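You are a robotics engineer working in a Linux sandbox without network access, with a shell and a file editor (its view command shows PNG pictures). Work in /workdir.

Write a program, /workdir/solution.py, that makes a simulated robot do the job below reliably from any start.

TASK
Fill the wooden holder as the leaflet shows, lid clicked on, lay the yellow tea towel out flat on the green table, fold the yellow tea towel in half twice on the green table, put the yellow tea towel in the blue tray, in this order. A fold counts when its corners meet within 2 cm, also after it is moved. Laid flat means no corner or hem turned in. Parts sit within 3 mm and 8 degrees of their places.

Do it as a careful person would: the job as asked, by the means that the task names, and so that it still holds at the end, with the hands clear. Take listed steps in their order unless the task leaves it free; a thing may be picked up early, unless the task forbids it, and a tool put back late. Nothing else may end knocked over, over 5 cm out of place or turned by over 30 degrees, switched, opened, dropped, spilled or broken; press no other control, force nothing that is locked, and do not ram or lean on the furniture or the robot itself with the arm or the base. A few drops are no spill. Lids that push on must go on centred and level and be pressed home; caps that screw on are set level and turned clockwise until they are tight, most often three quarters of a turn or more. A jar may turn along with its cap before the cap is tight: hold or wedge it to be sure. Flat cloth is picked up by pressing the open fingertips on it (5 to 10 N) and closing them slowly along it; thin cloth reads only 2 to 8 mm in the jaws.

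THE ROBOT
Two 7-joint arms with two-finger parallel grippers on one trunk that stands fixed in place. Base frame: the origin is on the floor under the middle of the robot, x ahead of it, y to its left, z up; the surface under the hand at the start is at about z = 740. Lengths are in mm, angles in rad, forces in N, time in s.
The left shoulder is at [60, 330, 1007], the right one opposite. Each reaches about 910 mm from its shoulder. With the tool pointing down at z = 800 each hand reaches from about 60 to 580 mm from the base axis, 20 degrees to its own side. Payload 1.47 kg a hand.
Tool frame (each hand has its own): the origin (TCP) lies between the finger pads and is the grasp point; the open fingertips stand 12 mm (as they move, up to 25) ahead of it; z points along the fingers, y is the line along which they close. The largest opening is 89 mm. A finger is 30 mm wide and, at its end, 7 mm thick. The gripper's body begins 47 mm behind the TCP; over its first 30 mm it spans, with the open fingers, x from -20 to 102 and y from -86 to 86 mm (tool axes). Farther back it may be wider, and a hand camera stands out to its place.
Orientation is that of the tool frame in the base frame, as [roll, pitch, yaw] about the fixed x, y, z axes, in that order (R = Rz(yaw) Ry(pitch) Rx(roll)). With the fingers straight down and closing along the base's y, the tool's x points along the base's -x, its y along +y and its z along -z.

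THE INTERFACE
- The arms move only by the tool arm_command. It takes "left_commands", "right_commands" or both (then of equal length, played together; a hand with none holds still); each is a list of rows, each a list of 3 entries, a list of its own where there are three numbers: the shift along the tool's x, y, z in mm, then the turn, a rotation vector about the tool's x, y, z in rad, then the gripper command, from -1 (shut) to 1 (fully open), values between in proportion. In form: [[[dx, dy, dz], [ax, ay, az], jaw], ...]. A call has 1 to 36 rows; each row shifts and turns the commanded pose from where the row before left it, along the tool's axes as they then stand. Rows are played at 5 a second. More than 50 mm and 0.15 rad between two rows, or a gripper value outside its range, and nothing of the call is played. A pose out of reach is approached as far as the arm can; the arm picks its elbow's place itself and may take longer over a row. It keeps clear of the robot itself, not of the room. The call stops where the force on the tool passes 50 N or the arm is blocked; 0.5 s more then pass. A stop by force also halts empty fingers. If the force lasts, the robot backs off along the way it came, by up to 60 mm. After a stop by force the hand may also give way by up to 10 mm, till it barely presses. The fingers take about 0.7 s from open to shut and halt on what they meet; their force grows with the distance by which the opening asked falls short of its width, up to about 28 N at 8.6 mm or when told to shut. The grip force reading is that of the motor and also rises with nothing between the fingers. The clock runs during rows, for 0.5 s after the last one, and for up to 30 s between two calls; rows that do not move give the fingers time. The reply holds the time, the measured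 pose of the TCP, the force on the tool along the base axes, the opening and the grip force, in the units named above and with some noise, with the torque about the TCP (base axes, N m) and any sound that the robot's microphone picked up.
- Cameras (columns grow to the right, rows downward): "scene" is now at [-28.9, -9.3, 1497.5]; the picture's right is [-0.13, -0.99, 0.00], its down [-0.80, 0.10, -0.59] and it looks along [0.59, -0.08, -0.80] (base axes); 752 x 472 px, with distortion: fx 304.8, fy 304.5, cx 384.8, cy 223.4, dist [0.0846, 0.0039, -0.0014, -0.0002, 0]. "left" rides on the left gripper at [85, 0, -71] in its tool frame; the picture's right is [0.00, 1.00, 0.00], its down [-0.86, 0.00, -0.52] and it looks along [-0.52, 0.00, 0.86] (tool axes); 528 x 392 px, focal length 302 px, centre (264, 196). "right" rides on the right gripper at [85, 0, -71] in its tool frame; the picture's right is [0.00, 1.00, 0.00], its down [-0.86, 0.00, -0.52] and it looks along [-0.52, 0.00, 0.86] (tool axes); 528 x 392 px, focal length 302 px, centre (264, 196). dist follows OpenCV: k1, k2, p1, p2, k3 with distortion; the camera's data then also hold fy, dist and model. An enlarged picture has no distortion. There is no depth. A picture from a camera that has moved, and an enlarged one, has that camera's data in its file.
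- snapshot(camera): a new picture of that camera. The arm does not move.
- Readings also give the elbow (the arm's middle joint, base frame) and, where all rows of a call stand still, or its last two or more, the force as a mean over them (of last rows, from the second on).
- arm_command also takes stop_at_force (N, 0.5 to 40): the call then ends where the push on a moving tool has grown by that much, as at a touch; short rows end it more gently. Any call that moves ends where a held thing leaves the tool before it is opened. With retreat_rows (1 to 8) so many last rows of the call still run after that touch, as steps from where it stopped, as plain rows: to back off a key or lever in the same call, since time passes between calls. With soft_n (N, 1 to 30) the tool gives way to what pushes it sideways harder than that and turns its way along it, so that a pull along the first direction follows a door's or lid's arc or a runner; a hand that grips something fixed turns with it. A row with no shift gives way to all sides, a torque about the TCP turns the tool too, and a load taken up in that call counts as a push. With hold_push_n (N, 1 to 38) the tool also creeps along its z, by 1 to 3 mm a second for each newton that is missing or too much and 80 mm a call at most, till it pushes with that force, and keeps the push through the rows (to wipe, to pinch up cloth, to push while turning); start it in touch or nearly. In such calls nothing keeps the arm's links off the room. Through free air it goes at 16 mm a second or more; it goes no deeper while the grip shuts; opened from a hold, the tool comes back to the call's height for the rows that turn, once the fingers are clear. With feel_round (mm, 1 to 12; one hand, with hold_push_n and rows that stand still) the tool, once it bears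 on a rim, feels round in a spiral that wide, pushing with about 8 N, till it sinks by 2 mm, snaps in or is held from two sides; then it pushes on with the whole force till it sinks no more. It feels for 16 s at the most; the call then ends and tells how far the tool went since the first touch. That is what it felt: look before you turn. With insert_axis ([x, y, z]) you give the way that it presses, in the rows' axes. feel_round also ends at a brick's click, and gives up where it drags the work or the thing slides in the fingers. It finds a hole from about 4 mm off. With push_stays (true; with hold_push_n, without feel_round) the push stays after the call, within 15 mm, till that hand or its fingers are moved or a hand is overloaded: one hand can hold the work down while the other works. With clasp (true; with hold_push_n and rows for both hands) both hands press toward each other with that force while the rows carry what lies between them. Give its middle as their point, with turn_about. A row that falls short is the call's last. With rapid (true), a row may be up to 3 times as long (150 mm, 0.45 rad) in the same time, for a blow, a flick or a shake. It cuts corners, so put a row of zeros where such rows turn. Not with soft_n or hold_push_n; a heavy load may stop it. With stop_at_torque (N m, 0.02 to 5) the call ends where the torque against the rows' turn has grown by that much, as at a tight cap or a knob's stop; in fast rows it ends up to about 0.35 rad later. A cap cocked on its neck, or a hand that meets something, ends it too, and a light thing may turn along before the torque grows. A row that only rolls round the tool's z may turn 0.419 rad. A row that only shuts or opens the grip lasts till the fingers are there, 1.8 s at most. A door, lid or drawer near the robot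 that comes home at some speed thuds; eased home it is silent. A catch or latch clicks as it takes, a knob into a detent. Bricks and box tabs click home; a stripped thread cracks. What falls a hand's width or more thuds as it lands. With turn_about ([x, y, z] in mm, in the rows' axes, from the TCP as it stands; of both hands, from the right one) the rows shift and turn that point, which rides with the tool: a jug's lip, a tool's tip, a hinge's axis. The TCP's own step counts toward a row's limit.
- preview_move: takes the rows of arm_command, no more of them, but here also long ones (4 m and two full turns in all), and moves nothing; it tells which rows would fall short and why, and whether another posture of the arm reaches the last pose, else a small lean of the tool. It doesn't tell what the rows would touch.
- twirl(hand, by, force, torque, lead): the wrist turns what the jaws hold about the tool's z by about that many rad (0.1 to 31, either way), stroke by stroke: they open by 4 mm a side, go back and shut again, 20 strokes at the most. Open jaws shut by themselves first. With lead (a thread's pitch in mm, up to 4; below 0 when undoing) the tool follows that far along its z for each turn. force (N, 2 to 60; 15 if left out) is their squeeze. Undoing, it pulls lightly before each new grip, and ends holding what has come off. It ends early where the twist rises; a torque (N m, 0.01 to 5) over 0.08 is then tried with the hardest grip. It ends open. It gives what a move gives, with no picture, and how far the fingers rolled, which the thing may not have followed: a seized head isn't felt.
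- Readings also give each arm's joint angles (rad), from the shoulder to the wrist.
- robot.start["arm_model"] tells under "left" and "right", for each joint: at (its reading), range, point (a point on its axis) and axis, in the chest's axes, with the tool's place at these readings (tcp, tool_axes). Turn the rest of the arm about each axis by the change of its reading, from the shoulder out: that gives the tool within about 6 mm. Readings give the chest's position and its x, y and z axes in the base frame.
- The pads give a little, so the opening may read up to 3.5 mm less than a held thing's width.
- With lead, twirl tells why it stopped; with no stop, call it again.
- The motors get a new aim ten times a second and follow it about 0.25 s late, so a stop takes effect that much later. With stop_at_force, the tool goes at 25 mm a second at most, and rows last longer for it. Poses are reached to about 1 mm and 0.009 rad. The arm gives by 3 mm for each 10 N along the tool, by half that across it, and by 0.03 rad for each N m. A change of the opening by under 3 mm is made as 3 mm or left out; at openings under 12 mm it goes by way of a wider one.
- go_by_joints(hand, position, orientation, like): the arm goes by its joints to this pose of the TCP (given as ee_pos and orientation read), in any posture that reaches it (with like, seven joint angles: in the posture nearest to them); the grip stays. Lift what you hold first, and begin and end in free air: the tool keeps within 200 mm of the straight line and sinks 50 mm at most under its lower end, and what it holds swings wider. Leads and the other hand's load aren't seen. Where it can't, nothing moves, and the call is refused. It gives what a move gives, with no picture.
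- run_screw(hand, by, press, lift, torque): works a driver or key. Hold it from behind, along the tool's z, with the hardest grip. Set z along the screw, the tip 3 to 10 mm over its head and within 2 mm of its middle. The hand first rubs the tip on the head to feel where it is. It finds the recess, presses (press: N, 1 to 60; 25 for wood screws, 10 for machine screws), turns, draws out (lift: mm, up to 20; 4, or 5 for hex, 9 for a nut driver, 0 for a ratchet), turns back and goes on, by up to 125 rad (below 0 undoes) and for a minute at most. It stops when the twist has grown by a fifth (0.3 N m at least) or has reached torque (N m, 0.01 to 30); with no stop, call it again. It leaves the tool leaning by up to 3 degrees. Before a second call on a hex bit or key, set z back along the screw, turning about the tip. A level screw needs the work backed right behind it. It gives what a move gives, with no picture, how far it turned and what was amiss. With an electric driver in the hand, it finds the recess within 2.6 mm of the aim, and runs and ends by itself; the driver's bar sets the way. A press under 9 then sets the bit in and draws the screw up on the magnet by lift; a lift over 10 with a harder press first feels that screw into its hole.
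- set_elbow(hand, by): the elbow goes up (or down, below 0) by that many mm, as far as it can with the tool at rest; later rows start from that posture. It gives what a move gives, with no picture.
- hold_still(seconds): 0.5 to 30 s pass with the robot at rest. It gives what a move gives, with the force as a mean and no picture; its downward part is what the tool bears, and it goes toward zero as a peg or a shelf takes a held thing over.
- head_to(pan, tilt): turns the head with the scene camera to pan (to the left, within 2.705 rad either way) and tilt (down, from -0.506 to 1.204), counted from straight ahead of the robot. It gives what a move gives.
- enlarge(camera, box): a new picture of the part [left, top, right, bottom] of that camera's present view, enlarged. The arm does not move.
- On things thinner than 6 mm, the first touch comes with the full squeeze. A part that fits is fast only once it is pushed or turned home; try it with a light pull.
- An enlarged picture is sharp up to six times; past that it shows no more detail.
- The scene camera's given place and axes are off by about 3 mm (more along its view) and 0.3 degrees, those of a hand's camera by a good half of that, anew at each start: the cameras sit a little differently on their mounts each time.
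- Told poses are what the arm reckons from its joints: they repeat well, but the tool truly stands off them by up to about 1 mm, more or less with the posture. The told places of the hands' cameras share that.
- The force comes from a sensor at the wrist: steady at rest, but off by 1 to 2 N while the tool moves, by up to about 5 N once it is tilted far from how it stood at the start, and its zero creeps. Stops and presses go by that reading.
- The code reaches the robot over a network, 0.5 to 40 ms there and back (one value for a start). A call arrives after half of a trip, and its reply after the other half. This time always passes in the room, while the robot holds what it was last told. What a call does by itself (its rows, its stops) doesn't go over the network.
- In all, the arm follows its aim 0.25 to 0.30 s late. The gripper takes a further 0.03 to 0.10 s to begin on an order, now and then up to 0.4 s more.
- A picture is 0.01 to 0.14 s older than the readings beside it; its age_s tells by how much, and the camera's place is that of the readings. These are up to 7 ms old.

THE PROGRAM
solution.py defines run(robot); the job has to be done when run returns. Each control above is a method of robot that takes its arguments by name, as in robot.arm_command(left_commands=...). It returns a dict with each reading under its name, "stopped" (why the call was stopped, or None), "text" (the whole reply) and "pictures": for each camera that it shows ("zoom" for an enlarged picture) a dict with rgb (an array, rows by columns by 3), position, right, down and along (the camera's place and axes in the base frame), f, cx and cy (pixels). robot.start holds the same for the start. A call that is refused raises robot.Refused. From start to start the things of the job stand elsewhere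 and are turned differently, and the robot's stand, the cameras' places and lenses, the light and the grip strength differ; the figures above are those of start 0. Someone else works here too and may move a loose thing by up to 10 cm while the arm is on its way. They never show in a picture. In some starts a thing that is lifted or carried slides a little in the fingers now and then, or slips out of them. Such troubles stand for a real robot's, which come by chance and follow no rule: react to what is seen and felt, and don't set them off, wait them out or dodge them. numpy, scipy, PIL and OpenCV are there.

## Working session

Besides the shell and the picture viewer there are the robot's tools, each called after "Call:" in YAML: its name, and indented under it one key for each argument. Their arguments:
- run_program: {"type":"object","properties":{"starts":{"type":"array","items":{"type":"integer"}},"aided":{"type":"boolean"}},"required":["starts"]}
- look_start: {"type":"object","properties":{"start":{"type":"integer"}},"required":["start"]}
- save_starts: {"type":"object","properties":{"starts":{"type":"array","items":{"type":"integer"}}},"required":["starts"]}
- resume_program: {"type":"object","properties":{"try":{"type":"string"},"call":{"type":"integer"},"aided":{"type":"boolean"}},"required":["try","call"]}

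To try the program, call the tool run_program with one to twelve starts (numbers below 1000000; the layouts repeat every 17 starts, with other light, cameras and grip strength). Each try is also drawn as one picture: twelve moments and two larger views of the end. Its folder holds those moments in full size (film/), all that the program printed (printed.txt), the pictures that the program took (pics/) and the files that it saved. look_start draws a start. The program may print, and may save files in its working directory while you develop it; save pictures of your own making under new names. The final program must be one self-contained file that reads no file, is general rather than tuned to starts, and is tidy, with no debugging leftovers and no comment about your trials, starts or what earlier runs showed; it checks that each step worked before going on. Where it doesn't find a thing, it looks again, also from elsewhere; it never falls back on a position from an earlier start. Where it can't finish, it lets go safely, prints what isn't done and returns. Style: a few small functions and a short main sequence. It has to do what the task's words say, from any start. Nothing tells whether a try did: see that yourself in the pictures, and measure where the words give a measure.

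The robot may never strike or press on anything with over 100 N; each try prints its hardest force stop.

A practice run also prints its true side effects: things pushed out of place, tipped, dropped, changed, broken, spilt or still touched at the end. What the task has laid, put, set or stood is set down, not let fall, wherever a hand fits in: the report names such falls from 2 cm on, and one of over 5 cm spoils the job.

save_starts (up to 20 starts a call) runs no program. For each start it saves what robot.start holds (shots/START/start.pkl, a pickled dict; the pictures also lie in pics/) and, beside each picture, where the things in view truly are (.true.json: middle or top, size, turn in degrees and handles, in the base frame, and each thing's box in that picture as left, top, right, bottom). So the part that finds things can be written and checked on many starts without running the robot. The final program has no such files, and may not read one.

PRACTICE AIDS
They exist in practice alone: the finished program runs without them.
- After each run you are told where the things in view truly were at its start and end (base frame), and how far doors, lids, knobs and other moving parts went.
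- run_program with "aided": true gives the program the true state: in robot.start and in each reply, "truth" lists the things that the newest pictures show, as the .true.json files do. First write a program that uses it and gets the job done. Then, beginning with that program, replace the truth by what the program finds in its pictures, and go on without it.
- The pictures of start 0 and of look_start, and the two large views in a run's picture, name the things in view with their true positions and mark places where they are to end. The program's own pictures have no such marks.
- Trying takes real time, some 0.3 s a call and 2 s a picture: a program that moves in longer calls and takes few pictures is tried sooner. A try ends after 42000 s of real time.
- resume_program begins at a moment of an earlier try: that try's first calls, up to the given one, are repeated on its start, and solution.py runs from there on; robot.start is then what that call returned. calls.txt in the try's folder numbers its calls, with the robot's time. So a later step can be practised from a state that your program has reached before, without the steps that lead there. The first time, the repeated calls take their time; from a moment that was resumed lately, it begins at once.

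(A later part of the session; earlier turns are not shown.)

```bash
cd /workdir; cat dev/towel.py
```

```text
# ---------------------------------------------------------------- handling the towel

RNG = np.random.default_rng()
TRY = dict(force=8, until=14, gap2=78, in2=35, nod=0.4, lift=52, slide=6)
TRAY = np.array([299.0, 229.0])
HIGH = 470  # held at this height, the towel hangs free


def pinch_pose(hand, xy, turns, gap, least_pitch=0.0, later=0.0):
    """The effort and the hand's pose with the fingertips down at xy, at the easiest of these headings.

    The wrist must have room to turn on by `later`.
    """
    ahead, choices = bearing(hand, xy), []
    for turn, penalty in turns:
        twist = wrap(turn - ahead)
        way, most = heading(turn) * np.sign(np.cos(twist)), max(abs(twist), abs(twist + later))
        for pitch in np.arange(least_pitch, 0.66 * (most < 2.55), 0.05):
            place = at_height(xy + 12 * np.sin(pitch) * way, TABLE + 15 * np.sin(pitch))
            p = tips_at(pose(xy, 0, ahead + twist, pitch * way), place, gap)
            if in_reach(hand, raised(p, 50)):
                choices.append((pitch * (4 if np.cos(twist) > 0 else 8) + penalty + 0.3 * most, p))
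                break
    return min(choices, key=lambda choice: choice[0], default=(np.inf, None))


def along(line, leeway=0):
    """The hand's headings for a ridge along the line, or askew by so many steps, each with its penalty."""
    return [(line + flip + skew, abs(skew)) for flip in (0, np.pi) for skew in np.arange(-leeway, leeway + 1) * np.pi / 12]


@dataclass
class Spot:
    """A place for a pinch."""
    xy: np.ndarray
    outward: float  # heading of the ridge that the fingers make, toward the towel's edge
    gap: float
    quality: float = 1.0


def spot_inside(corner):
    """The pinch for a place of the outline. Heaped cloth seems to reach farther from the head than it does."""
    true = corner.quality > TRUE_CORNER
    inset = 31 if true else 36 + 20 * max(np.cos(corner.outward - angle_of(corner.xy)), 0)
    return Spot(corner.xy - inset * heading(corner.outward), corner.outward, 46 if true else 56, corner.quality)


def spot_on_hem(hem, end, distance):
    """The pinch with the ridge along a hem, so far from its first (0) or last (1) point and facing that end."""
    k = len(hem.points) - 1 - distance if end else distance
    way = angle_of(np.diff(hem.points[max(k - 22, 0):k + 23][[0, -1]], axis=0)[0])
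    return Spot(hem.points[k] + 30 * heading(way + np.pi / 2), way + np.pi * (not end), 40)


@dataclass
class Hold:
    """A way to take the towel."""
    worth: float
    spots: dict
    poses: dict = None  # for a hem: the hands' poses, to pinch it at once
    cornered: tuple = ()  # the hands that hold a true corner
    same_face: bool = False  # whether the hem is laid down with the same face up, and so not turned over


def passing_room(spots):
    """How far to its own side the nearer hand stays from the other arm; below zero where the arms cross."""
    near, far = sorted(spots, key=lambda hand: spots[hand].xy[0])
    return SIDE[near] * turned(spots[near].xy - SHOULDER[far], -bearing(far, spots[far].xy))[1]


def giving_way(hand, xy, other):
    """The lean of a hand that makes room for the other arm, which reaches past it."""
    crowding = np.clip(2 - SIDE[hand] * (xy[1] - other[1]) / 100, 0, 1) * np.clip((other[0] - xy[0]) / 100, 0, 1)
    return 0.6 * crowding * heading(bearing(hand, xy))


class Towel:
    """Spreads, folds and carries the towel."""

    def __init__(self, rig, table, holder):
        self.rig, self.table, self.front = rig, table, table[0][0]
        self.lane = placed(holder, prism(box(*HOLDER[:2]), 0, 0))[:, 1].min() - 70  # the left hand's way past the holder
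        self.grid = Map(table[0] - 40, table[1] + 40, 4)
        self.free, self.tray, self.missed = np.ones(self.grid.shape, bool), None, []
        self.turned_over = False  # whether it was last laid with the held hem on top, which then opens as it hangs
        self.twist = {}  # for each hand that holds cloth: its heading less that of the way out from the other hand

    def observe(self, tag="observe"):
        """The towel as the head sees it with the empty hands out of the way."""
        rig, (low, high) = self.rig, self.table
        for hand in SIDE:
            rig.park(hand)
        whole = rig.view("scene")
        cloth = Cloth(whole, low - [0, 40], high + [0, 40], 2.5)
        if cloth.area < 5000:
            raise Trouble("the towel is nowhere to be seen")
        self.update_map(whole, cloth)
        frame = cloth.frame()
        close = rig.close_view("scene", whole, at_height(frame.mean(0) + 1.15 * (frame - frame.mean(0)), TABLE))
        cloth = self.cloth_in(close, frame.min(0) - 40, frame.max(0) + 40)
        towel_note(tag, close, cloth)
        return cloth

    def update_map(self, view, cloth):
        """Notes where the table is free, and where the tray stands. What the towel hides stays as it was."""
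        grid, (low, high), colour = self.grid, self.table, colours(view)
        bare = ndimage.distance_transform_edt(cloth.grid.value(cloth.mask, grid.xy) < 0.5) > 3
        self.free[bare] = grid.layer(view, colour["green"], TABLE)[bare] > 0.5
        inside = np.minimum(grid.xy - low, high - grid.xy).min(-1)
        free = self.free | (inside < 10)
        self.clear = (ndimage.distance_transform_edt(free) - ndimage.distance_transform_edt(~free)) * grid.cell
        self.room = np.minimum(self.clear, inside)
        blue = largest_patch(ndimage.binary_opening(grid.layer(view, colour["blue"], TABLE + 22) > 0.5))
        if blue.sum() * grid.cell ** 2 > 0.85 * TRAY.prod():
            frame = cv2.boxPoints(cv2.minAreaRect(np.float32(grid.xy[blue]))).astype(float)
            self.tray = frame.mean(0), angle_of(max(frame[1] - frame[0], frame[2] - frame[1], key=np.linalg.norm))
        if self.tray:
            self.clear = np.maximum(self.clear, self.depth_in_tray(grid.xy) - 12)

    def depth_in_tray(self, points):
        middle, turn = self.tray
        return (TRAY / 2 - abs(turned(points - middle, -turn))).min(-1)

    def cloth_in(self, view, low, high):
        return Cloth(view, np.maximum(low, [self.front - 4, -np.inf]), high)

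    def place_for(self, length, width, turns=np.radians(np.arange(-20, 21, 4)), aside=None):
        """Middle and heading of a free place near the table's front, with the length running away from the robot."""
        middles = Map((self.front + length / 2, -250), (self.front + length / 2 + 90, 250), 5).xy.reshape(-1, 2)
        points = np.stack(np.meshgrid(np.linspace(-0.5, 0.5, 17) * length, np.linspace(-0.5, 0.5, 13) * width), -1)
        choices = []
        for turn in turns:
            clear = self.grid.value(self.room, middles[:, None] + turned(points.reshape(-1, 2), turn)).min(1)
            score = np.minimum(clear, 25) + 0.15 * np.minimum(clear, 50) - 0.2 * middles[:, 0] - 20 * abs(turn)
            score -= 0.03 * abs(middles[:, 1] + 200 * turn) if aside is None else 0.06 * abs(middles[:, 1] - aside)
            for hand, side in SIDE.items():
                end = middles + turned([length / 2 - 28, side * (width / 2 - 24)], turn)
                score -= 0.5 * np.maximum(np.linalg.norm(end - SHOULDER[hand], axis=1) - 860, 0)
            choices.append((score.max(), middles[score.argmax()], turn, clear[score.argmax()]))
        note("place", *max(choices, key=lambda choice: choice[0])[1:])
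        return max(choices, key=lambda choice: choice[0])[1:3]

    # -- holding

    def holding(self, hand, xy, z, outward, lean=(0, 0)):
        """The pose at which the held place is there, with its outer side turned that way."""
        now, ahead = self.rig.pose(hand)[3], bearing(hand, xy)
        turn = now + wrap(outward + self.twist[hand] - now)
        p = upright(hand, xy, TABLE + z + 25, ahead + np.clip(turn - ahead, -2.6, 2.6), lean)
        return tips_at(p, at_height(xy, TABLE + z), 0)

    def tips(self, hand):
        return placed(self.rig.pose(hand), [0, 0, -finger_reach(0)]) - [0, 0, TABLE]

    def holds(self, hand):
        return self.rig.width(hand) > 0.5

    def carry(self, goals, step=25, **options):
        """Moves hands that hold cloth, and checks that they still do."""
        stopped = self.rig.move(goals, step=step, **options)
        if not all(map(self.holds, self.twist)):
            note("LOST", [self.rig.width(hand) for hand in self.twist], self.rig.state["stopped"])
            raise Lost
        if stopped and "stop_at_force" not in options:
            note("stopped", str(self.rig.state["stopped"])[:200])

    def edge(self):
        """How the two hands stand: the middle's x, y and height, the heading from right to left, the spacing."""
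        left, right = self.tips("left"), self.tips("right")
        line = np.pi / 2 + wrap(angle_of(left - right) - np.pi / 2)
        return np.array([*(left + right) / 2, line, np.linalg.norm(left - right)])

    def sweep(self, edges, step=25, tilts=None, nod=0.0, **options):
        """Takes the two hands through a list of edges. The fingers tilt toward each other, and nod toward the robot."""
        stops, goals = [self.edge()], {hand: [] for hand in SIDE}
        for edge in np.array(edges, float):
            count = 1 + int(np.linalg.norm((edge - stops[-1]) * [1, 1, 1, 300, 0]) / 75)
            stops += list(np.linspace(stops[-1], edge, count + 1)[1:])
        for (k, (x, y, z, line, spacing)), (hand, side) in product(enumerate(stops[1:], 1), SIDE.items()):
            own, other = [x, y] + side * spacing / 2 * np.outer([1, -1], heading(line))
            if tilts:
                lean = tilts[hand] * unit(other - own) + nod * k / (len(stops) - 1) * heading(line + np.pi / 2)
            else:
                lean = giving_way(hand, own, other) + np.clip((245 - spacing) / 150, 0, 0.4) * unit(other - own)
            goals[hand].append(self.holding(hand, own, z, line + (side - 1) * np.pi / 2, lean))
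        self.carry(goals, step, **options)

    def touch(self, poses, gap):
        """Sets the fingertips on the cloth."""
        rig = self.rig
        for hand, p in poses.items():
            rig.move({hand: raised(p, 30)}, gap=gap, step=25, rest=1)
            if np.linalg.norm(rig.pose(hand)[:2] - p[:2]) > 10:
                note("NOT REACHED", hand, rig.pose(hand) - p, rig.state["text"][-200:])
                raise Lost
            rig.move({hand: raised(p, -8)}, step=5, stop_at_force=4)
        if any(rig.pose(hand)[2] > p[2] + 18 for hand, p in poses.items()):
            note("NOT DOWN", [rig.pose(hand)[2] - p[2] for hand, p in poses.items()])
            raise Lost

    def rub(self, hands, start, end, force, drift=(0, 0)):
        """Takes pressing fingertips from one gap to another; the hands go `drift` far as a finger opens by 1."""
        rig = self.rig
        steps = [(np.r_[np.multiply(drift, (gap - start) / 2), finger_reach(gap) - finger_reach(start), 0, 0, 0], gap)
                 for gap in [*np.linspace(start, end, 10), end]]
        rig.play({hand: [(rig.pose(hand) + shift, gap) for shift, gap in steps] for hand in hands}, hold_push_n=force)

    def gather(self, outwards, gap, until=0, drift=(0, 0)):
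        """Closes fingertips that touch the cloth along it. From the gap `until` on they shut clear of the table."""
        rig = self.rig
        self.rub(outwards, gap, until, TRY["force"], drift)
        if until:
            rig.move({hand: raised(rig.pose(hand), 6) for hand in outwards})
            rig.move({hand: rig.pose(hand) for hand in outwards}, gap=0, rest=1)
        w = [rig.width(hand) for hand in outwards]
        rig.move({hand: raised(rig.pose(hand), 16) for hand in outwards}, step=8)
        held = all(self.holds(hand) and rig.width(hand) < 25 for hand in outwards)
        note("PINCHED", "+".join(outwards), gap, until, TRY["force"], "ok" if held else "EMPTY", w, [rig.width(hand) for hand in outwards], *[rig.pose(hand)[3:] for hand in outwards])
        self.twist.update({hand: rig.pose(hand)[3] - outward for hand, outward in outwards.items()})
        if not held:
            self.release(gap, outwards)
            raise Lost

    def release(self, gap=50, hands=SIDE):
        """Opens the fingers that hold cloth and lifts them off it."""
        rig, hands = self.rig, [hand for hand in hands if self.twist.pop(hand, None) is not None]
        if hands:
            note("   release at", [self.tips(hand) for hand in hands])
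            rig.move({hand: rig.pose(hand) for hand in hands}, gap=gap, rest=2)
            rig.move({hand: raised(rig.pose(hand), 60) for hand in hands}, step=30)

    def put_down(self):
        """After a mishap, lets whatever is still held sink onto the free middle of the table."""
        self.release(hands=[hand for hand in self.twist if not self.holds(hand)])
        if any(self.tips(hand)[2] > 60 or self.tips(hand)[0] < self.front for hand in self.twist):
            for hand in SIDE.keys() - self.twist.keys():
                self.rig.park(hand)
            y, ways = self.place_for(*TOWEL)[0][1], {}
            for hand in self.twist:
                own = y + 110 * SIDE[hand] * (len(self.twist) - 1)
                stops = [(self.tips(hand)[:2], 480), ((self.front + 300, own), 480), ((self.front + 150, own), 30)]
                ways[hand] = [self.holding(hand, xy, z, SIDE[hand] * np.pi / 2) for xy, z in stops]
            self.rig.move(ways, step=25)
        self.release()

    # -- spreading

    def hindrance(self, spot, p):
        """What speaks against a pinch: things or the table's edge by the fingers, and misses at that place."""
        fingers = spot.xy + np.outer([-1, 0, 1], (spot.gap / 2 + 4) * heading(p[3] + np.pi / 2))
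        cramped = self.grid.value(self.clear, fingers).min() < 13 or fingers[:, 0].min() < self.front + 6
        return 60 * cramped + 15 * sum(np.linalg.norm(spot.xy - xy) < 30 for xy in self.missed)

    def plan(self, hand, spot):
        """The effort and the pose of a pinch from which the hand can turn the ridge to its own side."""
        true = spot.quality > TRUE_CORNER
        effort, p = pinch_pose(hand, spot.xy, along(spot.outward, 1 if true else 3), spot.gap,
                               later=true * wrap(SIDE[hand] * np.pi / 2 - spot.outward))
        return (effort, p) if p is None else (effort + self.hindrance(spot, p), p)

    def loose_holds(self, cloth, chance):
        """Ways to take any places of the outline: far apart, and best of all a true corner for the left hand."""
        depth = ndimage.distance_transform_edt(cloth.mask) * cloth.grid.cell
        spots = [spot for spot in map(spot_inside, cloth.places()) if cloth.grid.value(depth, spot.xy[None])[0] > 12]
        worth = {(hand, k): 0.7 * np.tanh(3 * spot.quality) - 0.15 * self.plan(hand, spot)[0] + chance * RNG.random()
                 for hand in SIDE for k, spot in enumerate(spots)}
        for (hand, k), value in worth.items():
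            yield Hold(value - 2.5, {hand: spots[k]})
        for (i, a), (j, b) in permutations(enumerate(spots), 2):
< truncated lines 272-273 >
...     if apart > 185 and passing_room(pair) > 40:
                value = 1.5 * (a.quality > TRUE_CORNER) + 0.003 * min(apart, 330) + 0.004 * min(passing_room(pair), 160)
                yield Hold(value + worth["left", i] + worth["right", j] - 1.4, pair)

    def hem_poses(self, spots):
        """The effort and the poses for two pinches on a hem, with the hands' cameras on the same side."""
        (near, far), room = sorted(spots, key=lambda hand: spots[hand].xy[0]), passing_room(spots)
        pitch = 0.4 * (spots[far].xy[0] - spots[near].xy[0] > 130 and room < 230)
        later, choices = wrap(np.pi / 2 - angle_of(spots["left"].xy - spots["right"].xy)), [(np.inf, None)]
        for flip in (0, np.pi) if room > 110 else ():
            plans = {hand: pinch_pose(hand, spot.xy, [(spot.outward + flip + np.pi * (hand == "left"), flip / 8)],
                                      spot.gap, pitch * (hand == near), later) for hand, spot in spots.items()}
            if all(p is not None for _, p in plans.values()):
                effort = sum(effort + self.hindrance(spots[hand], p) for hand, (effort, p) in plans.items())
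                choices.append((effort, {hand: plans[hand][1] for hand in (near, far)}))
        return min(choices, key=lambda choice: choice[0])

    def hem_holds(self, hem, chance):
        """Ways to take a hem: best of all a whole short one, by true corners, the left one first."""
        length, luck = len(hem.points), chance * RNG.random()
        for same_face, span in product((True, False), (300, 260, 225, 200)):
            ends = {"left": int(same_face), "right": int(not same_face)}
            first = "right" if hem.cornered[ends["right"]] > hem.cornered[ends["left"]] else "left"
            second, span = OTHER[first], min(span, length - (24 if hem.cornered[ends[OTHER[first]]] else 8))
            spots = {first: spot_on_hem(hem, ends[first], 24), second: spot_on_hem(hem, ends[second], length - span)}
            effort, poses = self.hem_poses(spots)
            if span > 192 and poses:
                cornered = [hand for hand in SIDE if hem.cornered[ends[hand]] and (hand == first or length - span < 30)]
                faces_away = same_face and hem.points[-1, 1] - hem.points[0, 1] > 0.75 * length  # as it was let go
                worth = [0, 3 + same_face if "left" in cornered else 1.5, 3.3 + 3 * same_face][len(cornered)]
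                worth += 2.5 * (abs(length - TOWEL[1]) < 19) - 3.5 * faces_away
                yield Hold(worth + span / 130 - 0.15 * effort + luck, spots, poses, cornered, same_face)

    def choose_hold(self, cloth, chance):
        holds = [*self.loose_holds(cloth, chance), *(hold for hem in cloth.hems() for hold in self.hem_holds(hem, 3 * chance))]
        hold = max(holds, key=lambda hold: hold.worth, default=None)
        if hold is None or hold.worth == -np.inf:
            raise Trouble("the towel is out of reach")
        hold_note(hold)
        return hold

    def pinch_hem(self, hold):
        for hand, p in hold.poses.items():
            self.rig.move({hand: [upright(hand, p, TABLE + 140, p[3], p[4:]), raised(p, 40)]}, gap=hold.spots[hand].gap)
        self.missed += [spot.xy for spot in hold.spots.values()]
        self.touch(hold.poses, hold.spots["left"].gap)
        self.gather({hand: spot.outward for hand, spot in hold.spots.items()}, hold.spots["left"].gap)

    def pinch_spots(self, spots):
        """Pinches up places of the towel, the nearer one first."""
        for hand in sorted(spots, key=lambda hand: spots[hand].xy[0]):
            spot = spots[hand]
            p, outward = self.plan(hand, spot)[1], spot.outward
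            self.rig.move({hand: upright(hand, p, TABLE + 140, p[3])}, gap=spot.gap)
            self.missed.append(spot.xy)
            self.touch({hand: p}, spot.gap)
            self.gather({hand: outward}, spot.gap)
            self.missed.pop()
            if spot.quality < TRUE_CORNER:
                self.twist[hand], outward = -1.3 * SIDE[hand], SIDE[hand] * np.pi / 2
            if len(self.twist) < len(spots):
                lean = giving_way(hand, spot.xy, spots[OTHER[hand]].xy) - [0, 0.2 * SIDE[hand]]
                self.carry({hand: self.holding(hand, spot.xy, 22, outward, lean)})

    def hang(self, stretch):
        """Lifts the towel, and pulls it taut between the hands if need be; tells how far it hangs down."""
        x, y, _, line, spacing = self.edge()
        spacing, high = max(spacing - 8, 180 * stretch), [self.front + 130, min(self.lane - 140, -40), HIGH, np.pi / 2]
        self.sweep([[x, y, 200, line, spacing], [*high, spacing]], 30, rest=3)
        if stretch:
            self.sweep([[*high, 540]], 5, stop_at_force=2.5)
            self.sweep([[*high, self.edge()[4] - 6]])
        view, drops = self.rig.view("scene"), np.arange(100, HIGH, 5)
        points = np.stack(np.broadcast_arrays(high[0], high[1] + np.arange(-150, 151, 10), TABLE + HIGH - drops[:, None]), -1)
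        seen = (sample(colours(view)["yellow"], view.pixels(points)) > 0.5).sum(1) > 1
        towel_peek(self.rig, "stretched", self.edge()[4], drops[seen].max(initial=100), view=view)
        return drops[seen].max(initial=100)

    def lay_forward(self, middle, turn, length, tilts=None, nod=0.0):
        """Draws what hangs from the hands over the table's front edge, so that it comes to lie behind them."""
        line, spacing, ahead = turn + np.pi / 2, self.edge()[4], heading(turn)
        start, end = middle - (middle[0] - self.front + 70) / ahead[0] * ahead, middle + (length / 2 - 28) * ahead
        tips = end + turned(box(110, spacing + 50), turn)
        low = 16 if self.grid.value(self.room, tips).min() > 0 else 42
        self.sweep([[*start, min(length + 30, HIGH), line, spacing], [*start, length / 2, line, spacing]], 30, tilts, rest=2)
        self.sweep([[*(end - 60 * ahead), low + 30, line, spacing], [*end, low, line, spacing]], 20, tilts, nod)

    def lay_flat(self):
        """Lays the hanging towel down from its free hem on, till the held hem hangs over the table's front edge.

        Then the fingertips slide it forward to its place, and the edge straightens what the pinches have creased.
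        """
        rig, (middle, turn) = self.rig, self.place_for(*TOWEL)
        line, spacing, ahead = turn + np.pi / 2, self.edge()[4], heading(turn)
        brink = middle - (middle[0] - self.front) / ahead[0] * ahead
        way = [[*(brink + far * ahead), z, line, spacing] for far, z in [(370, HIGH), (370, 415), (290, 375), (-60, 15), (-70, -15)]]
        self.sweep(way[:1], rest=4)
        self.sweep(way[1:], 15)
        self.release()
        towel_close(rig, "overhang", brink + 150 * ahead)
        start, poses = brink + 285 * ahead, {}
        shift = middle + 180 * ahead - start
        for hand, side in SIDE.items():
            xy = start + 112 * side * heading(line)
            p = upright(hand, xy + shift, TABLE + 60)
            poses[hand] = tips_at(p, at_height(xy, TABLE + 15 * np.linalg.norm(p[4:])), 0)
        rig.move({hand: raised(p, 60) for hand, p in poses.items()}, gap=0)
        self.touch(poses, 0)
        rig.move({hand: rig.pose(hand) for hand in SIDE}, rest=2, hold_push_n=TRY["slide"])
        rig.move({hand: rig.pose(hand) + np.r_[shift, 0, 0, 0, 0] for hand in SIDE}, step=10, hold_push_n=TRY["slide"])
        note("SLID", [rig.pose(hand) - poses[hand] for hand in SIDE], [rig.force(hand) for hand in SIDE])
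        rig.move({hand: raised(rig.pose(hand), 60) for hand in SIDE}, step=20)

    def open_out(self, hold, ready):
        """Lifts the towel and lays it out, handy for the next hold; if it is ready for that, flat in its place."""
        self.pinch_hem(hold) if hold.poses else self.pinch_spots(hold.spots)
        self.missed.clear()
        if len(self.twist) == 1:
            hand, = self.twist
            self.carry({hand: self.holding(hand, self.tips(hand)[:2], 200, SIDE[hand] * np.pi / 2)})
            return self.put_down()
        drop = self.hang(stretch=not hold.poses)
        if ready and drop > 350 and len(hold.cornered) == 2 and not hold.same_face:
            note("released")
            return self.lay_flat()
        if hold.poses and hold.cornered and drop > 350:
            length, lane, turn = TOWEL[0], 85, -0.12
        elif hold.poses and "left" in hold.cornered:
            length, lane, turn = TOWEL[1], 5, -0.25
        else:
            length, lane, turn = min(drop + 70, TOWEL[0]), 140, 0
        left = np.array([self.front + 300, min(lane, self.lane)])
        self.lay_forward(left + turned([length / 2 - 262, -self.edge()[4] / 2], turn), turn, length)
        self.release()
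        self.turned_over = bool(hold.poses) and not hold.same_face

    def spread(self):
        """Works from any place to a corner and along the hems to a short one, and by that lays the towel out flat."""
        for attempt in range(30):
            cloth = self.observe()
            if cloth.is_folded(0):
                return cloth
            if TAP.t > TRY.get("limit", 1e9):
                break
            ready, self.turned_over = self.turned_over and cloth.area > 0.88 * np.prod(TOWEL), False
            try:
                self.open_out(self.choose_hold(cloth, min(0.04 * attempt, 0.6)), ready)
            except Lost:
                self.put_down()
        raise Trouble("the towel does not lie flat")

    # -- folding

    def aim(self, hand, side, p):
        """Finds the middle of a side again with the hand's camera, and corrects the pose p for it."""
        if p is None:
            note("NOT IN REACH")
            raise Lost
        above = upright(hand, p, TABLE + 280, p[3])
        self.rig.move({hand: above - np.r_[200 * above[4:], 0, 0, 0, 0]}, gap=FULL_GAP, rest=1)
        view = self.rig.view(hand)
        xy = self.cloth_in(view, side.xy - 290, side.xy + 290).middle_of(side)
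        note("side", hand, side.xy, None if xy is None else xy - side.xy, side.outward, *towel_state())
        keep("side", view, xy=side.xy, outward=side.outward, truth=TAP.truth.get("yellow tea towel"))
        if xy is None:
            note("NOT THERE")
            raise Lost
        return p + np.r_[xy - side.xy, 0, 0, 0, 0]

    def pinch_ridge(self, sides, gap, until):
        """Pinches up a ridge across the towel, by the very middles of two sides at once."""
        poses = {}
        for hand, side, inset, pitch in sides:
            p = pinch_pose(hand, side.xy - inset * heading(side.outward), along(side.outward), gap, pitch)[1]
            poses[hand] = self.aim(hand, side, p)
            self.rig.move({hand: raised(poses[hand], 40)}, gap=gap, step=30)
        self.touch(poses, gap)
        self.gather({hand: side.outward for hand, side, _, _ in sides}, gap, until)

    def halves(self, hand):
        """How far the towel reaches to either side of the ridge, as that hand's camera sees it."""
        view, steps = self.rig.view(hand), np.arange(50, 170, 0.5)
        rows = np.stack(np.broadcast_arrays(np.arange(-12, 13, 3)[:, None], np.multiply.outer([1, -1], steps)[:, None]), -1)
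        points = at_height(self.tips(hand)[:2] + turned(rows, self.edge()[3]), TABLE + 2)
        covered = sample(colours(view)["green"], view.pixels(points)) < 0.5
        keep("halves", view, points=points)
        return np.median(steps[covered.argmin(-1)], axis=1)

    def halve(self, cloth):
        """The first fold. It is laid a little askew, so that the arms can pass each other for the second."""
        _, right, _, left = cloth.sides()
        self.pinch_ridge([("left", left, 26, 0), ("right", right, 26, 0)], 36, 0)
        x, y, _, line, spacing = self.edge()
        self.sweep([[x, y, TOWEL[0] / 2 + 30, line, spacing]], 15, rest=2)
        towel_peek(self.rig, "draped", spacing)
        place = self.place_for(TOWEL[0] / 2, TOWEL[1], (-0.2, 0.2))
        self.lay_forward(*place, TOWEL[0] / 2)
        self.release(30)

    def quarter(self, cloth):
        """The second fold, across the first."""
        hems, _, crease, _ = cloth.sides()
        near = "left" if hems.xy[1] > crease.xy[1] else "right"
        self.pinch_ridge([(near, hems, TRY["in2"], 0.25), (OTHER[near], crease, 26, 0)], TRY["gap2"], TRY["until"])
        (x, y, _, line, spacing), tilts = self.edge(), {near: 0.25, OTHER[near]: 0.0}
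        self.sweep([[x, y, 34, line, spacing]], 8, tilts)
        ridge_note(self, near, near)
        self.sweep([[x, y, 175, line, spacing]], 15, tilts)
        self.sweep([[x - 50, y, 190, np.pi / 2, spacing]], 20, tilts, rest=2)
        towel_peek(self.rig, "draped", spacing)
        middle, turn = self.place_for(TOWEL[1] / 2 + 40, TOWEL[0] / 2, [0], self.tray[0][1] + 300)
        self.lay_forward(middle, turn, TOWEL[1] / 2, tilts, TRY["nod"])
        towel_peek(self.rig, "folded", spacing, self.rig.width("left"), self.rig.width("right"))
        self.release(30)

    # -- putting it away

    def put_away(self, cloth):
        """Slides the folded towel up to the tray, gathers all its layers and draws it in, with the crease ahead."""
        rig, hand, gap, crease, (tray, turn) = self.rig, "right", 78, cloth.sides()[2], self.tray
        note("tray", tray, turn, TAP.truth.get("tray"))
        outward = wrap(turn, np.pi) - np.pi / 2
        way, swing = heading(outward), wrap(outward - crease.outward)
        p = pinch_pose(hand, crease.xy - 54 * heading(crease.outward), [(crease.outward + np.pi / 2, 0)], gap)[1]
        self.touch({hand: self.aim(hand, crease, p)}, gap)
        p = rig.pose(hand)
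        rig.move({hand: [pose(tray - short * way, p[2], p[3] + swing) for short in (255, 190)]}, step=12, hold_push_n=4)
        towel_close(self.rig, "turned", tray - 190 * way)
        self.gather({hand: outward}, gap, TRY["until"], way)
        towel_close(self.rig, "gathered", tray - 190 * way)
        self.carry({hand: [self.holding(hand, tray - short * way, z, outward)
                           for short, z in [(190, TRY["lift"]), (52, TRY["lift"]), (5, 20)]]}, 12)
        towel_close(self.rig, "in the tray", tray)
        rig.move({hand: raised(rig.pose(hand), -26)}, step=4, stop_at_force=2)
        self.rub([hand], rig.width(hand), gap, 3, way)
        self.release(gap)

    def tidy(self):
        """Spreads the towel, folds it twice and puts it away, going on each time from what is seen of it."""
        cloth, stage = self.spread(), 0
        for attempt in range(8):
            note("STAGE", stage)
            try:
                (self.halve, self.quarter, self.put_away)[stage](cloth)
                stage += 1
            except Lost:
                self.put_down()
            cloth = self.observe(("observe", "fold1", "fold2", "tray")[stage])
            if stage == 3:
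                return
            if not cloth.is_folded(stage):
                cloth, stage = self.spread(), 0
        raise Trouble("the towel is not folded and in the tray")
```

```bash
cd /workdir; sed -n 268,276p dev/towel.py; cat dev/cloth.py dev/dbg.py dev/fit.py
```

```text
                 for hand in SIDE for k, spot in enumerate(spots)}
        for (hand, k), value in worth.items():
            yield Hold(value - 2.5, {hand: spots[k]})
        for (i, a), (j, b) in permutations(enumerate(spots), 2):
            pair, apart = {"left": a, "right": b}, np.linalg.norm(a.xy - b.xy)
            if apart > 185 and passing_room(pair) > 40:
                value = 1.5 * (a.quality > TRUE_CORNER) + 0.003 * min(apart, 330) + 0.004 * min(passing_room(pair), 160)
                yield Hold(value + worth["left", i] + worth["right", j] - 1.4, pair)



# ---------------------------------------------------------------- seeing the towel

TOWEL = (450.0, 315.0)
TRUE_CORNER = 0.35  # from this quality on, a pointed place is most likely a corner of the hems


class Lost(Exception):
    """The towel is not in the fingers, or not where it should be."""


@dataclass
class Corner:
    xy: np.ndarray
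    outward: float  # heading of its tip
    quality: float  # near 1 for a corner of the hems that lies flat and bare


@dataclass
class Hem:
    points: np.ndarray  # a millimetre apart, with the cloth on their left
    cornered: list  # whether the first point is a true corner, and whether the last is


def evenly(points):
    """Points a millimetre apart along a line."""
    run = np.r_[0, np.linalg.norm(np.diff(points, axis=0), axis=1).cumsum()]
    return np.column_stack([np.interp(np.arange(run[-1]), run, column) for column in points.T])


class Cloth:
    """What a picture shows of the towel, laid onto the table's level."""

    def __init__(self, view, low, high, cell=1.25):
        self.grid = grid = Map(low, high, cell)
        colour, (red, blue) = colours(view), tints(view)

        def layer(image):
            return grid.layer(view, image, TABLE + 1)

        yellow = ndimage.binary_opening(layer(colour["yellow"]) > 0.5, iterations=round(2.5 / cell))
        self.ground = layer(colour["green"] | colour["blue"]) > 0.5
        near_yellow = ndimage.distance_transform_edt(~yellow) * grid.cell < 13
        cloth = (layer((red > -0.14) & (red < 0.5)) > 0.5) & near_yellow
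        self.mask = ndimage.binary_fill_holes(largest_patch(ndimage.binary_opening(cloth, iterations=2)))
        self.area = self.mask.sum() * grid.cell ** 2
        self.green, self.blue = layer(colour["green"]) > 0.5, layer(colour["blue"]) > 0.5
        self.light = np.log(layer(view.rgb[..., 0]) + 6)
        along_x, along_y = np.gradient(ndimage.gaussian_filter(layer(blue), 1))
        self.weave = (along_x + 1j * along_y) ** 4 / (along_x ** 2 + along_y ** 2 + 1e-9)
        self.corners = self.find_corners() if self.area > 1000 and cell < 2 else []

    def outline(self):
        """Points around the towel, counterclockwise and a millimetre apart."""
        cells = max(cv2.findContours(np.uint8(self.mask), cv2.RETR_EXTERNAL, cv2.CHAIN_APPROX_NONE)[0], key=len)
        points = ndimage.gaussian_filter1d(self.grid.xy[cells[:, 0, 1], cells[:, 0, 0]], 1.5, axis=0, mode="wrap")
        return evenly(points[::int(np.sign(cv2.contourArea(np.float32(points), oriented=True)))])

    def find_corners(self):
        """The pointed places of the outline, the most corner-like first."""
        points = self.outline()
        back, ahead = np.roll(points, 25, axis=0) - points, np.roll(points, -25, axis=0) - points
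        depth = np.linalg.norm(back + ahead, axis=1) * self.grid.value(self.mask, points + (back + ahead) / 3)
        tips = np.flatnonzero((depth > 14) & (depth == ndimage.maximum_filter1d(depth, 41, mode="wrap")))
        return sorted((self.judge(np.roll(points, -tip, axis=0)) for tip in tips), key=lambda corner: -corner.quality)

    def judge(self, points):
        """Rates the first of the outline's points: straight hems at a right angle, square to the check, no creases."""
        hems = points[6:42], points[:-42:-1][5:]
        ways = [unit(hem[18:].mean(0) - hem[:18].mean(0)) for hem in hems]
        normals = np.array([turned(way, np.pi / 2) for way in ways])
        crooked = max(np.std(hem @ normal) for hem, normal in zip(hems, normals))
        skew, outward = np.arcsin(ways[0] @ ways[1]), angle_of(-ways[0] - ways[1])
        xy = np.linalg.lstsq(normals, [hem.mean(0) @ normal for hem, normal in zip(hems, normals)], rcond=None)[0]
        if np.linalg.norm(xy - points[0]) > 8:
            xy = points[0]
        inside = self.grid.filled(xy + np.array([[5, 5], [48, 5], [38, 38], [5, 48]]) @ ways) & self.mask
        if inside.sum() < 100:
            return Corner(points[0], outward, 0.0)
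        square = -(self.weave[inside].sum() * np.exp(-4j * outward)).real / abs(self.weave[inside]).sum()
        bare = self.grid.value(self.ground, xy + np.vstack([np.outer(np.arange(0, 40, 4), a) - 6 * b
                                                            for a, b in (ways, ways[::-1])])).mean()
        faults = [crooked / 1.0, skew / 0.35, (1 - square) / 0.5, self.light[inside].std() / 0.12, (1 - bare) / 0.3]
        corner = Corner(xy, outward, 1 / (1 + np.sum(np.square(faults))))
        corner.faults = np.array(faults)
        return corner

    def places(self):
        """The corners, and further places all along the outline."""
        points = self.outline()
        across = turned(np.roll(points, 15, axis=0) - np.roll(points, -15, axis=0), np.pi / 2)
        across *= np.sign(np.sum(across * (points - points.mean(0))))
        return self.corners + [Corner(xy, angle_of(way), 0.0) for xy, way in zip(points[::70], across[::70])]

    def frame(self):
        """The corners of the smallest rectangle around the towel."""
        return cv2.boxPoints(cv2.minAreaRect(np.float32(self.grid.xy[self.mask]))).astype(float)

    def hems(self):
        """Stretches of the outline that are straight and run with the check."""
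        points = self.outline()
        back, ahead = points - np.roll(points, 18, axis=0), np.roll(points, -18, axis=0) - points
        way, bend = angle_of((back + ahead).T), wrap(angle_of(ahead.T) - angle_of(back.T))
        inside = points + 26 * heading(way + np.pi / 2).T
        core = self.weave * ndimage.binary_erosion(self.mask, iterations=3)
        real, imaginary, weight = (self.grid.value(ndimage.gaussian_filter(layer, 15 / self.grid.cell), inside)
                                   for layer in (core.real, core.imag, abs(core)))
        even = (abs(bend) < 0.45) & (((real + 1j * imaginary) * np.exp(-4j * way)).real > 0.15 * weight)
        points, even = (np.roll(values, -abs(bend).argmax(), axis=0) for values in (points, even))
        hems = []
        for run, in ndimage.find_objects(ndimage.label(even)[0]):
            if run.stop - run.start > 150:
                ends = [self.corner_near(end) for end in points[run][[0, -1]]]
                line = np.vstack([ends[0].xy, points[run][::8], ends[1].xy])
                hems.append(Hem(evenly(line), [end.quality > TRUE_CORNER for end in ends]))
        return hems

    def corner_near(self, xy):
        return next((corner for corner in self.corners if np.linalg.norm(corner.xy - xy) < 30), Corner(xy, 0.0, 0.0))

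    def tips(self):
        """The outline's four outermost points in the order near left, near right, far right, far left."""
        frame, points = self.frame(), self.outline()
        ways = [unit(unit(frame[k] - frame[k - 1]) + unit(frame[k] - frame[k - 3])) for k in range(4)]
        ways.sort(key=lambda way: (angle_of(way) - np.pi / 2) % (2 * np.pi))
        return np.array([points[np.argmax(points @ way)] for way in ways])

    def lengths(self):
        """Lengths of the near, right, far and left side."""
        return np.linalg.norm(self.tips() - np.roll(self.tips(), -1, axis=0), axis=1)

    def sides(self):
        """The middles of the near, right, far and left side."""
        middles = (self.tips() + np.roll(self.tips(), -1, axis=0)) / 2
        return [Corner(xy, angle_of(xy - middles[k - 2]), 1.0) for k, xy in enumerate(middles)]

    def middle_of(self, side):
        """Where this picture shows the middle of the side; None if it is not near that place."""
        depth, along = turned(self.grid.xy[self.mask] - side.xy, -side.outward).T
        hem = depth[abs(along) < 15].max(initial=-np.inf)
        if abs(hem) > 35:
            return None
        band = along[(depth < hem - 20) & (depth > hem - 70)]
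        shift, length = band.mean(), np.sqrt(12) * band.std()
        note("   band", length, shift)
        if length > TOWEL[0] - 30:  # a long side's slack is in its far half, where it was let go
            shift -= np.sin(side.outward) * (458 - length) / 2
        return side.xy + turned([hem, shift], side.outward) if abs(shift) < 25 else None

    def is_folded(self, times):
        """Whether the towel has the outline that it should have after so many folds, with nothing turned in."""
        width, depth = [TOWEL[::-1], (TOWEL[1], TOWEL[0] / 2), (TOWEL[0] / 2, TOWEL[1] / 2)][times]
        over = self.lengths() - [width, depth] * 2
        if times == 0 and min(self.corner_near(tip).quality for tip in self.tips()) < 0.15:
            return False
        return over.min() > (-16, -20, -28)[times] and over.max() < (16, 16, 32)[times] and self.area > 0.94 * width * depth

# ---- development helpers
import pickle, time, os
np.set_printoptions(precision=2, suppress=True, linewidth=200)
TAP = None; LOG = []
class Tap:
    """Wraps the robot: keeps the truth."""
    def __init__(s, robot):
        global TAP
        TAP = s
        s._r = robot; s.start = robot.start; s.Refused = robot.Refused; s.truth = {}; s.n = 0; s.last = None; s.t0 = time.time(); s.t = 0
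        s._note(robot.start)
    def _note(s, r):
        for t in r.get('truth') or []: s.truth[t['name']] = t
        s.last = r; s.t = r.get('time', s.t)
        return r
    def __getattr__(s, name):
        def f(**kw):
            r = getattr(s._r, name)(**kw); s.n += 1
            if 'sound' in r.get('text', '') or 'heard' in r.get('text', ''): note('SOUND', [l for l in r['text'].split('\n') if 'sound' in l or 'heard' in l])
            return s._note(r)
        return f
def note(*a):
    with open('notes.txt', 'a') as f:
        print(f'[{TAP.n} {TAP.t:.0f}s]', *[round(float(x), 2) if isinstance(x, (float, np.floating)) else x for x in a], file=f)
def keep(tag, v, **kw):
    with open('log.pkl', 'ab') as f:
        pickle.dump(dict(tag=tag, n=TAP.n, **(vars(v) if v is not None else {}), **kw), f)
def show(g, tag, h):
    r = g.state
    note(f"{tag} {h[0]} {np.round(g.pose(h)[:3],1).tolist()} {np.round(g.pose(h)[3:],2).tolist()} F={r[h+'_contact_force']} w={r[h+'_grip_width']} {'STOP '+r['stopped'][:70] if r['stopped'] else ''}")
def towel_state():
    t = TAP.truth.get('yellow tea towel')
    if not t: return ()
    C = np.array(t['own_corners'])
    return (C.astype(int).tolist(), 'open', t['lies_open'], 'top', t['top_z'], 'sides', np.linalg.norm(C - np.roll(C, -1, 0), axis=1).round(), 'diag', np.linalg.norm(C[:2] - C[2:], axis=1).round())
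def towel_note(tag, view, cloth):
    note(tag.upper(), 'area', round(cloth.area / 1000), cloth.lengths().round(), [round(float(c.quality), 2) for c in cloth.corners[:5]], *towel_state())
    keep(tag, view, truth=TAP.truth.get('yellow tea towel'), low=cloth.grid.low, high=cloth.grid.xy[-1, -1])
def hold_note(h):
    note('HOLD', 'hem' if h.poses else 'loose', 'same' if h.same_face else 'flip', ''.join(k[0] for k in h.cornered) or '-', h.worth,
         *[f"{k[0]}{s.quality:.1f} {s.xy.round().tolist()} {true_miss(s.xy)}" for k, s in h.spots.items()], *[p[3:] for p in (h.poses or {}).values()])
def towel_peek(rig, tag, *a, view=None):
    v = view or rig.view('scene')
    note('  ' + tag, *a, *towel_state())
    keep('peek ' + tag, v, truth=TAP.truth.get('yellow tea towel'))
def towel_close(rig, tag, xy, *a):
    v = rig.view('scene')
    note('  ' + tag, *a, *towel_state())
    keep('close ' + tag, rig.close_view('scene', v, prism(box(340, 340) + xy[:2], TABLE, TABLE + 120)), truth=TAP.truth.get('yellow tea towel'))
def true_miss(xy):
    t = TAP.truth.get('yellow tea towel')
    return 'miss %d' % np.linalg.norm(np.array(t['own_corners'])[:, :2] - xy, axis=1).min() if t else ''
def ridge_note(t, near, tag):
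    got = [t.halves(h) for h in (near, OTHER[near])]
    T = TAP.truth.get('yellow tea towel'); d = None
    if T:
        t.rig.view('scene'); C = np.array(TAP.truth['yellow tea towel']['own_corners'], float)
        d = (C[:, :2] - t.tips(near)[:2]) @ heading(t.edge()[3] + np.pi / 2)
    note('RIDGE', tag, 'seen', *got, 'true', None if d is None else d.round(), 'w', t.rig.width(near), t.rig.width(OTHER[near]))


# ---------------------------------------------------------------- fitting shapes to pictures

def circle(radius, count=40):
    return radius * heading(np.arange(count) * 2 * np.pi / count).T


def box(length, width):
    return np.array([[1, 1], [-1, 1], [-1, -1], [1, -1]]) * [length / 2, width / 2]


def prism(outline, low, high):
    return np.vstack([at_height(outline, low), at_height(outline, high)])


def along_sides(corners, spacing):
    """Points along a closed polygon, and the direction of the side at each."""
    points, ways = [], []
    for a, b in zip(corners, np.roll(corners, -1, axis=0)):
        count = max(1, int(np.linalg.norm(b - a) / spacing))
        points += [a + (b - a) * (k + 0.5) / count for k in range(count)]
        ways += [unit(b - a)] * count
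    return np.array(points), np.array(ways)


def covered(view, points, solids, margin):
    """Which points lie, in the picture, within margin pixels of one of the convex solids."""
    hulls = [cv2.convexHull(view.pixels(solid).astype(np.float32)) for solid in solids]
    return np.array([any(cv2.pointPolygonTest(hull, (float(u), float(v)), True) > -margin for hull in hulls)
                     for u, v in view.pixels(points)], bool)


def silhouette(view, p, solids):
    """Points and directions along the outline of convex solids at pose p, in their own frame."""
    points, ways = [], []
    for k, solid in enumerate(solids):
        order = cv2.convexHull(view.pixels(placed(p, solid)).astype(np.float32), clockwise=True, returnPoints=False)
        on, way = along_sides(solid[order[:, 0]], 1.5)
        free = ~covered(view, placed(p, on), [placed(p, other) for other in solids[:k] + solids[k + 1:]], 3)
        points.append(on[free])
        ways.append(way[free])
    return np.vstack(points), np.vstack(ways)


def sample(image, pixels):
    """The image at the pixels; NaN outside of it."""
    pixels = np.asarray(pixels, np.float32)
    flat = pixels.reshape(-1, pixels.shape[-2], 2)
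    values = cv2.remap(np.float32(image), flat[..., 0], flat[..., 1], cv2.INTER_LINEAR, borderValue=(np.nan,) * 4)
    return values.reshape(pixels.shape[:-1] + image.shape[2:])


def find_edges(view, image, points, ways, reach):
    """Near each point, the pixel where the image drops most from the left of the way to its right."""
    pixels = view.pixels(points)
    tangent = view.pixels(points + ways * 0.1) - pixels
    normal = tangent[:, ::-1] * [-1, 1] / (np.linalg.norm(tangent, axis=1, keepdims=True) + 1e-9)
    span = reach * view.focal[0] / np.linalg.norm(points.mean(0) - view.eye) + 1.5
    offsets = np.arange(-span - 1, span + 1.01, 0.25)
    profile = sample(image, pixels[:, None] + offsets[:, None] * normal[:, None])
    drop = np.nan_to_num(profile[:, :-8] - profile[:, 8:])
    best = (drop * (1 - 0.4 * (offsets[4:-4] / span) ** 2)).argmax(1)
    around = np.clip(best[:, None] + np.arange(-6, 7), 0, drop.shape[1] - 1)
    peak = np.take_along_axis(drop, around, 1)
    weight = np.maximum(peak - 0.6 * peak[:, 6:7], 0) + 1e-9
    shift = (weight * offsets[4:-4][around]).sum(1) / weight.sum(1)
    return pixels + shift[:, None] * normal, normal, peak[:, 6], np.isfinite(profile).all(1)


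def fit_pose(view, edges, guess, leeway, blinds=(), reaches=(5, 3, 1.5, 0.8)):
    """Shifts a model till its edges lie on the picture's; gives its pose and the share of edges that agree.

    edges(p) lists (image, points, directions); leeway is how far each of the six numbers may be off.
    """
    p, free = guess.copy(), np.array(leeway) > 0
    scale = view.focal[0] / np.linalg.norm(guess[:3] - view.eye)
    for reach in reaches:
        found = []
        for image, points, ways in edges(p):
            pixels, normals, strength, inside = find_edges(view, image, placed(p, points), ways @ frame(p).T, reach)
            seen = inside & ~covered(view, placed(p, points), blinds, 0)
            found.append(np.column_stack([points, pixels, normals, strength])[seen])
        found = np.vstack(found)
        clear = found[found[:, 7] > 4]
        if len(clear) < 12:
            return guess, 0.0

        def misses(values):
            p[free] = values
            return ((view.pixels(placed(p, clear[:, :3])) - clear[:, 3:5]) * clear[:, 5:7]).sum(1) / scale

        def cost(values):
            soft = misses(values) / (0.2 * reach)
            soft = np.sign(soft) * np.sqrt(np.log1p(soft ** 2))
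            return np.concatenate([soft, (values - guess[free]) / np.array(leeway)[free]])

        off = misses(least_squares(cost, p[free], x_scale=np.array(leeway)[free], max_nfev=15).x)
    return p, (abs(off) < 0.2 + 0.4 / scale).sum() / len(found)


def channel(view, weights):
    return cv2.GaussianBlur(view.rgb.astype(np.float32) @ np.float32(weights), (0, 0), 0.8)
```

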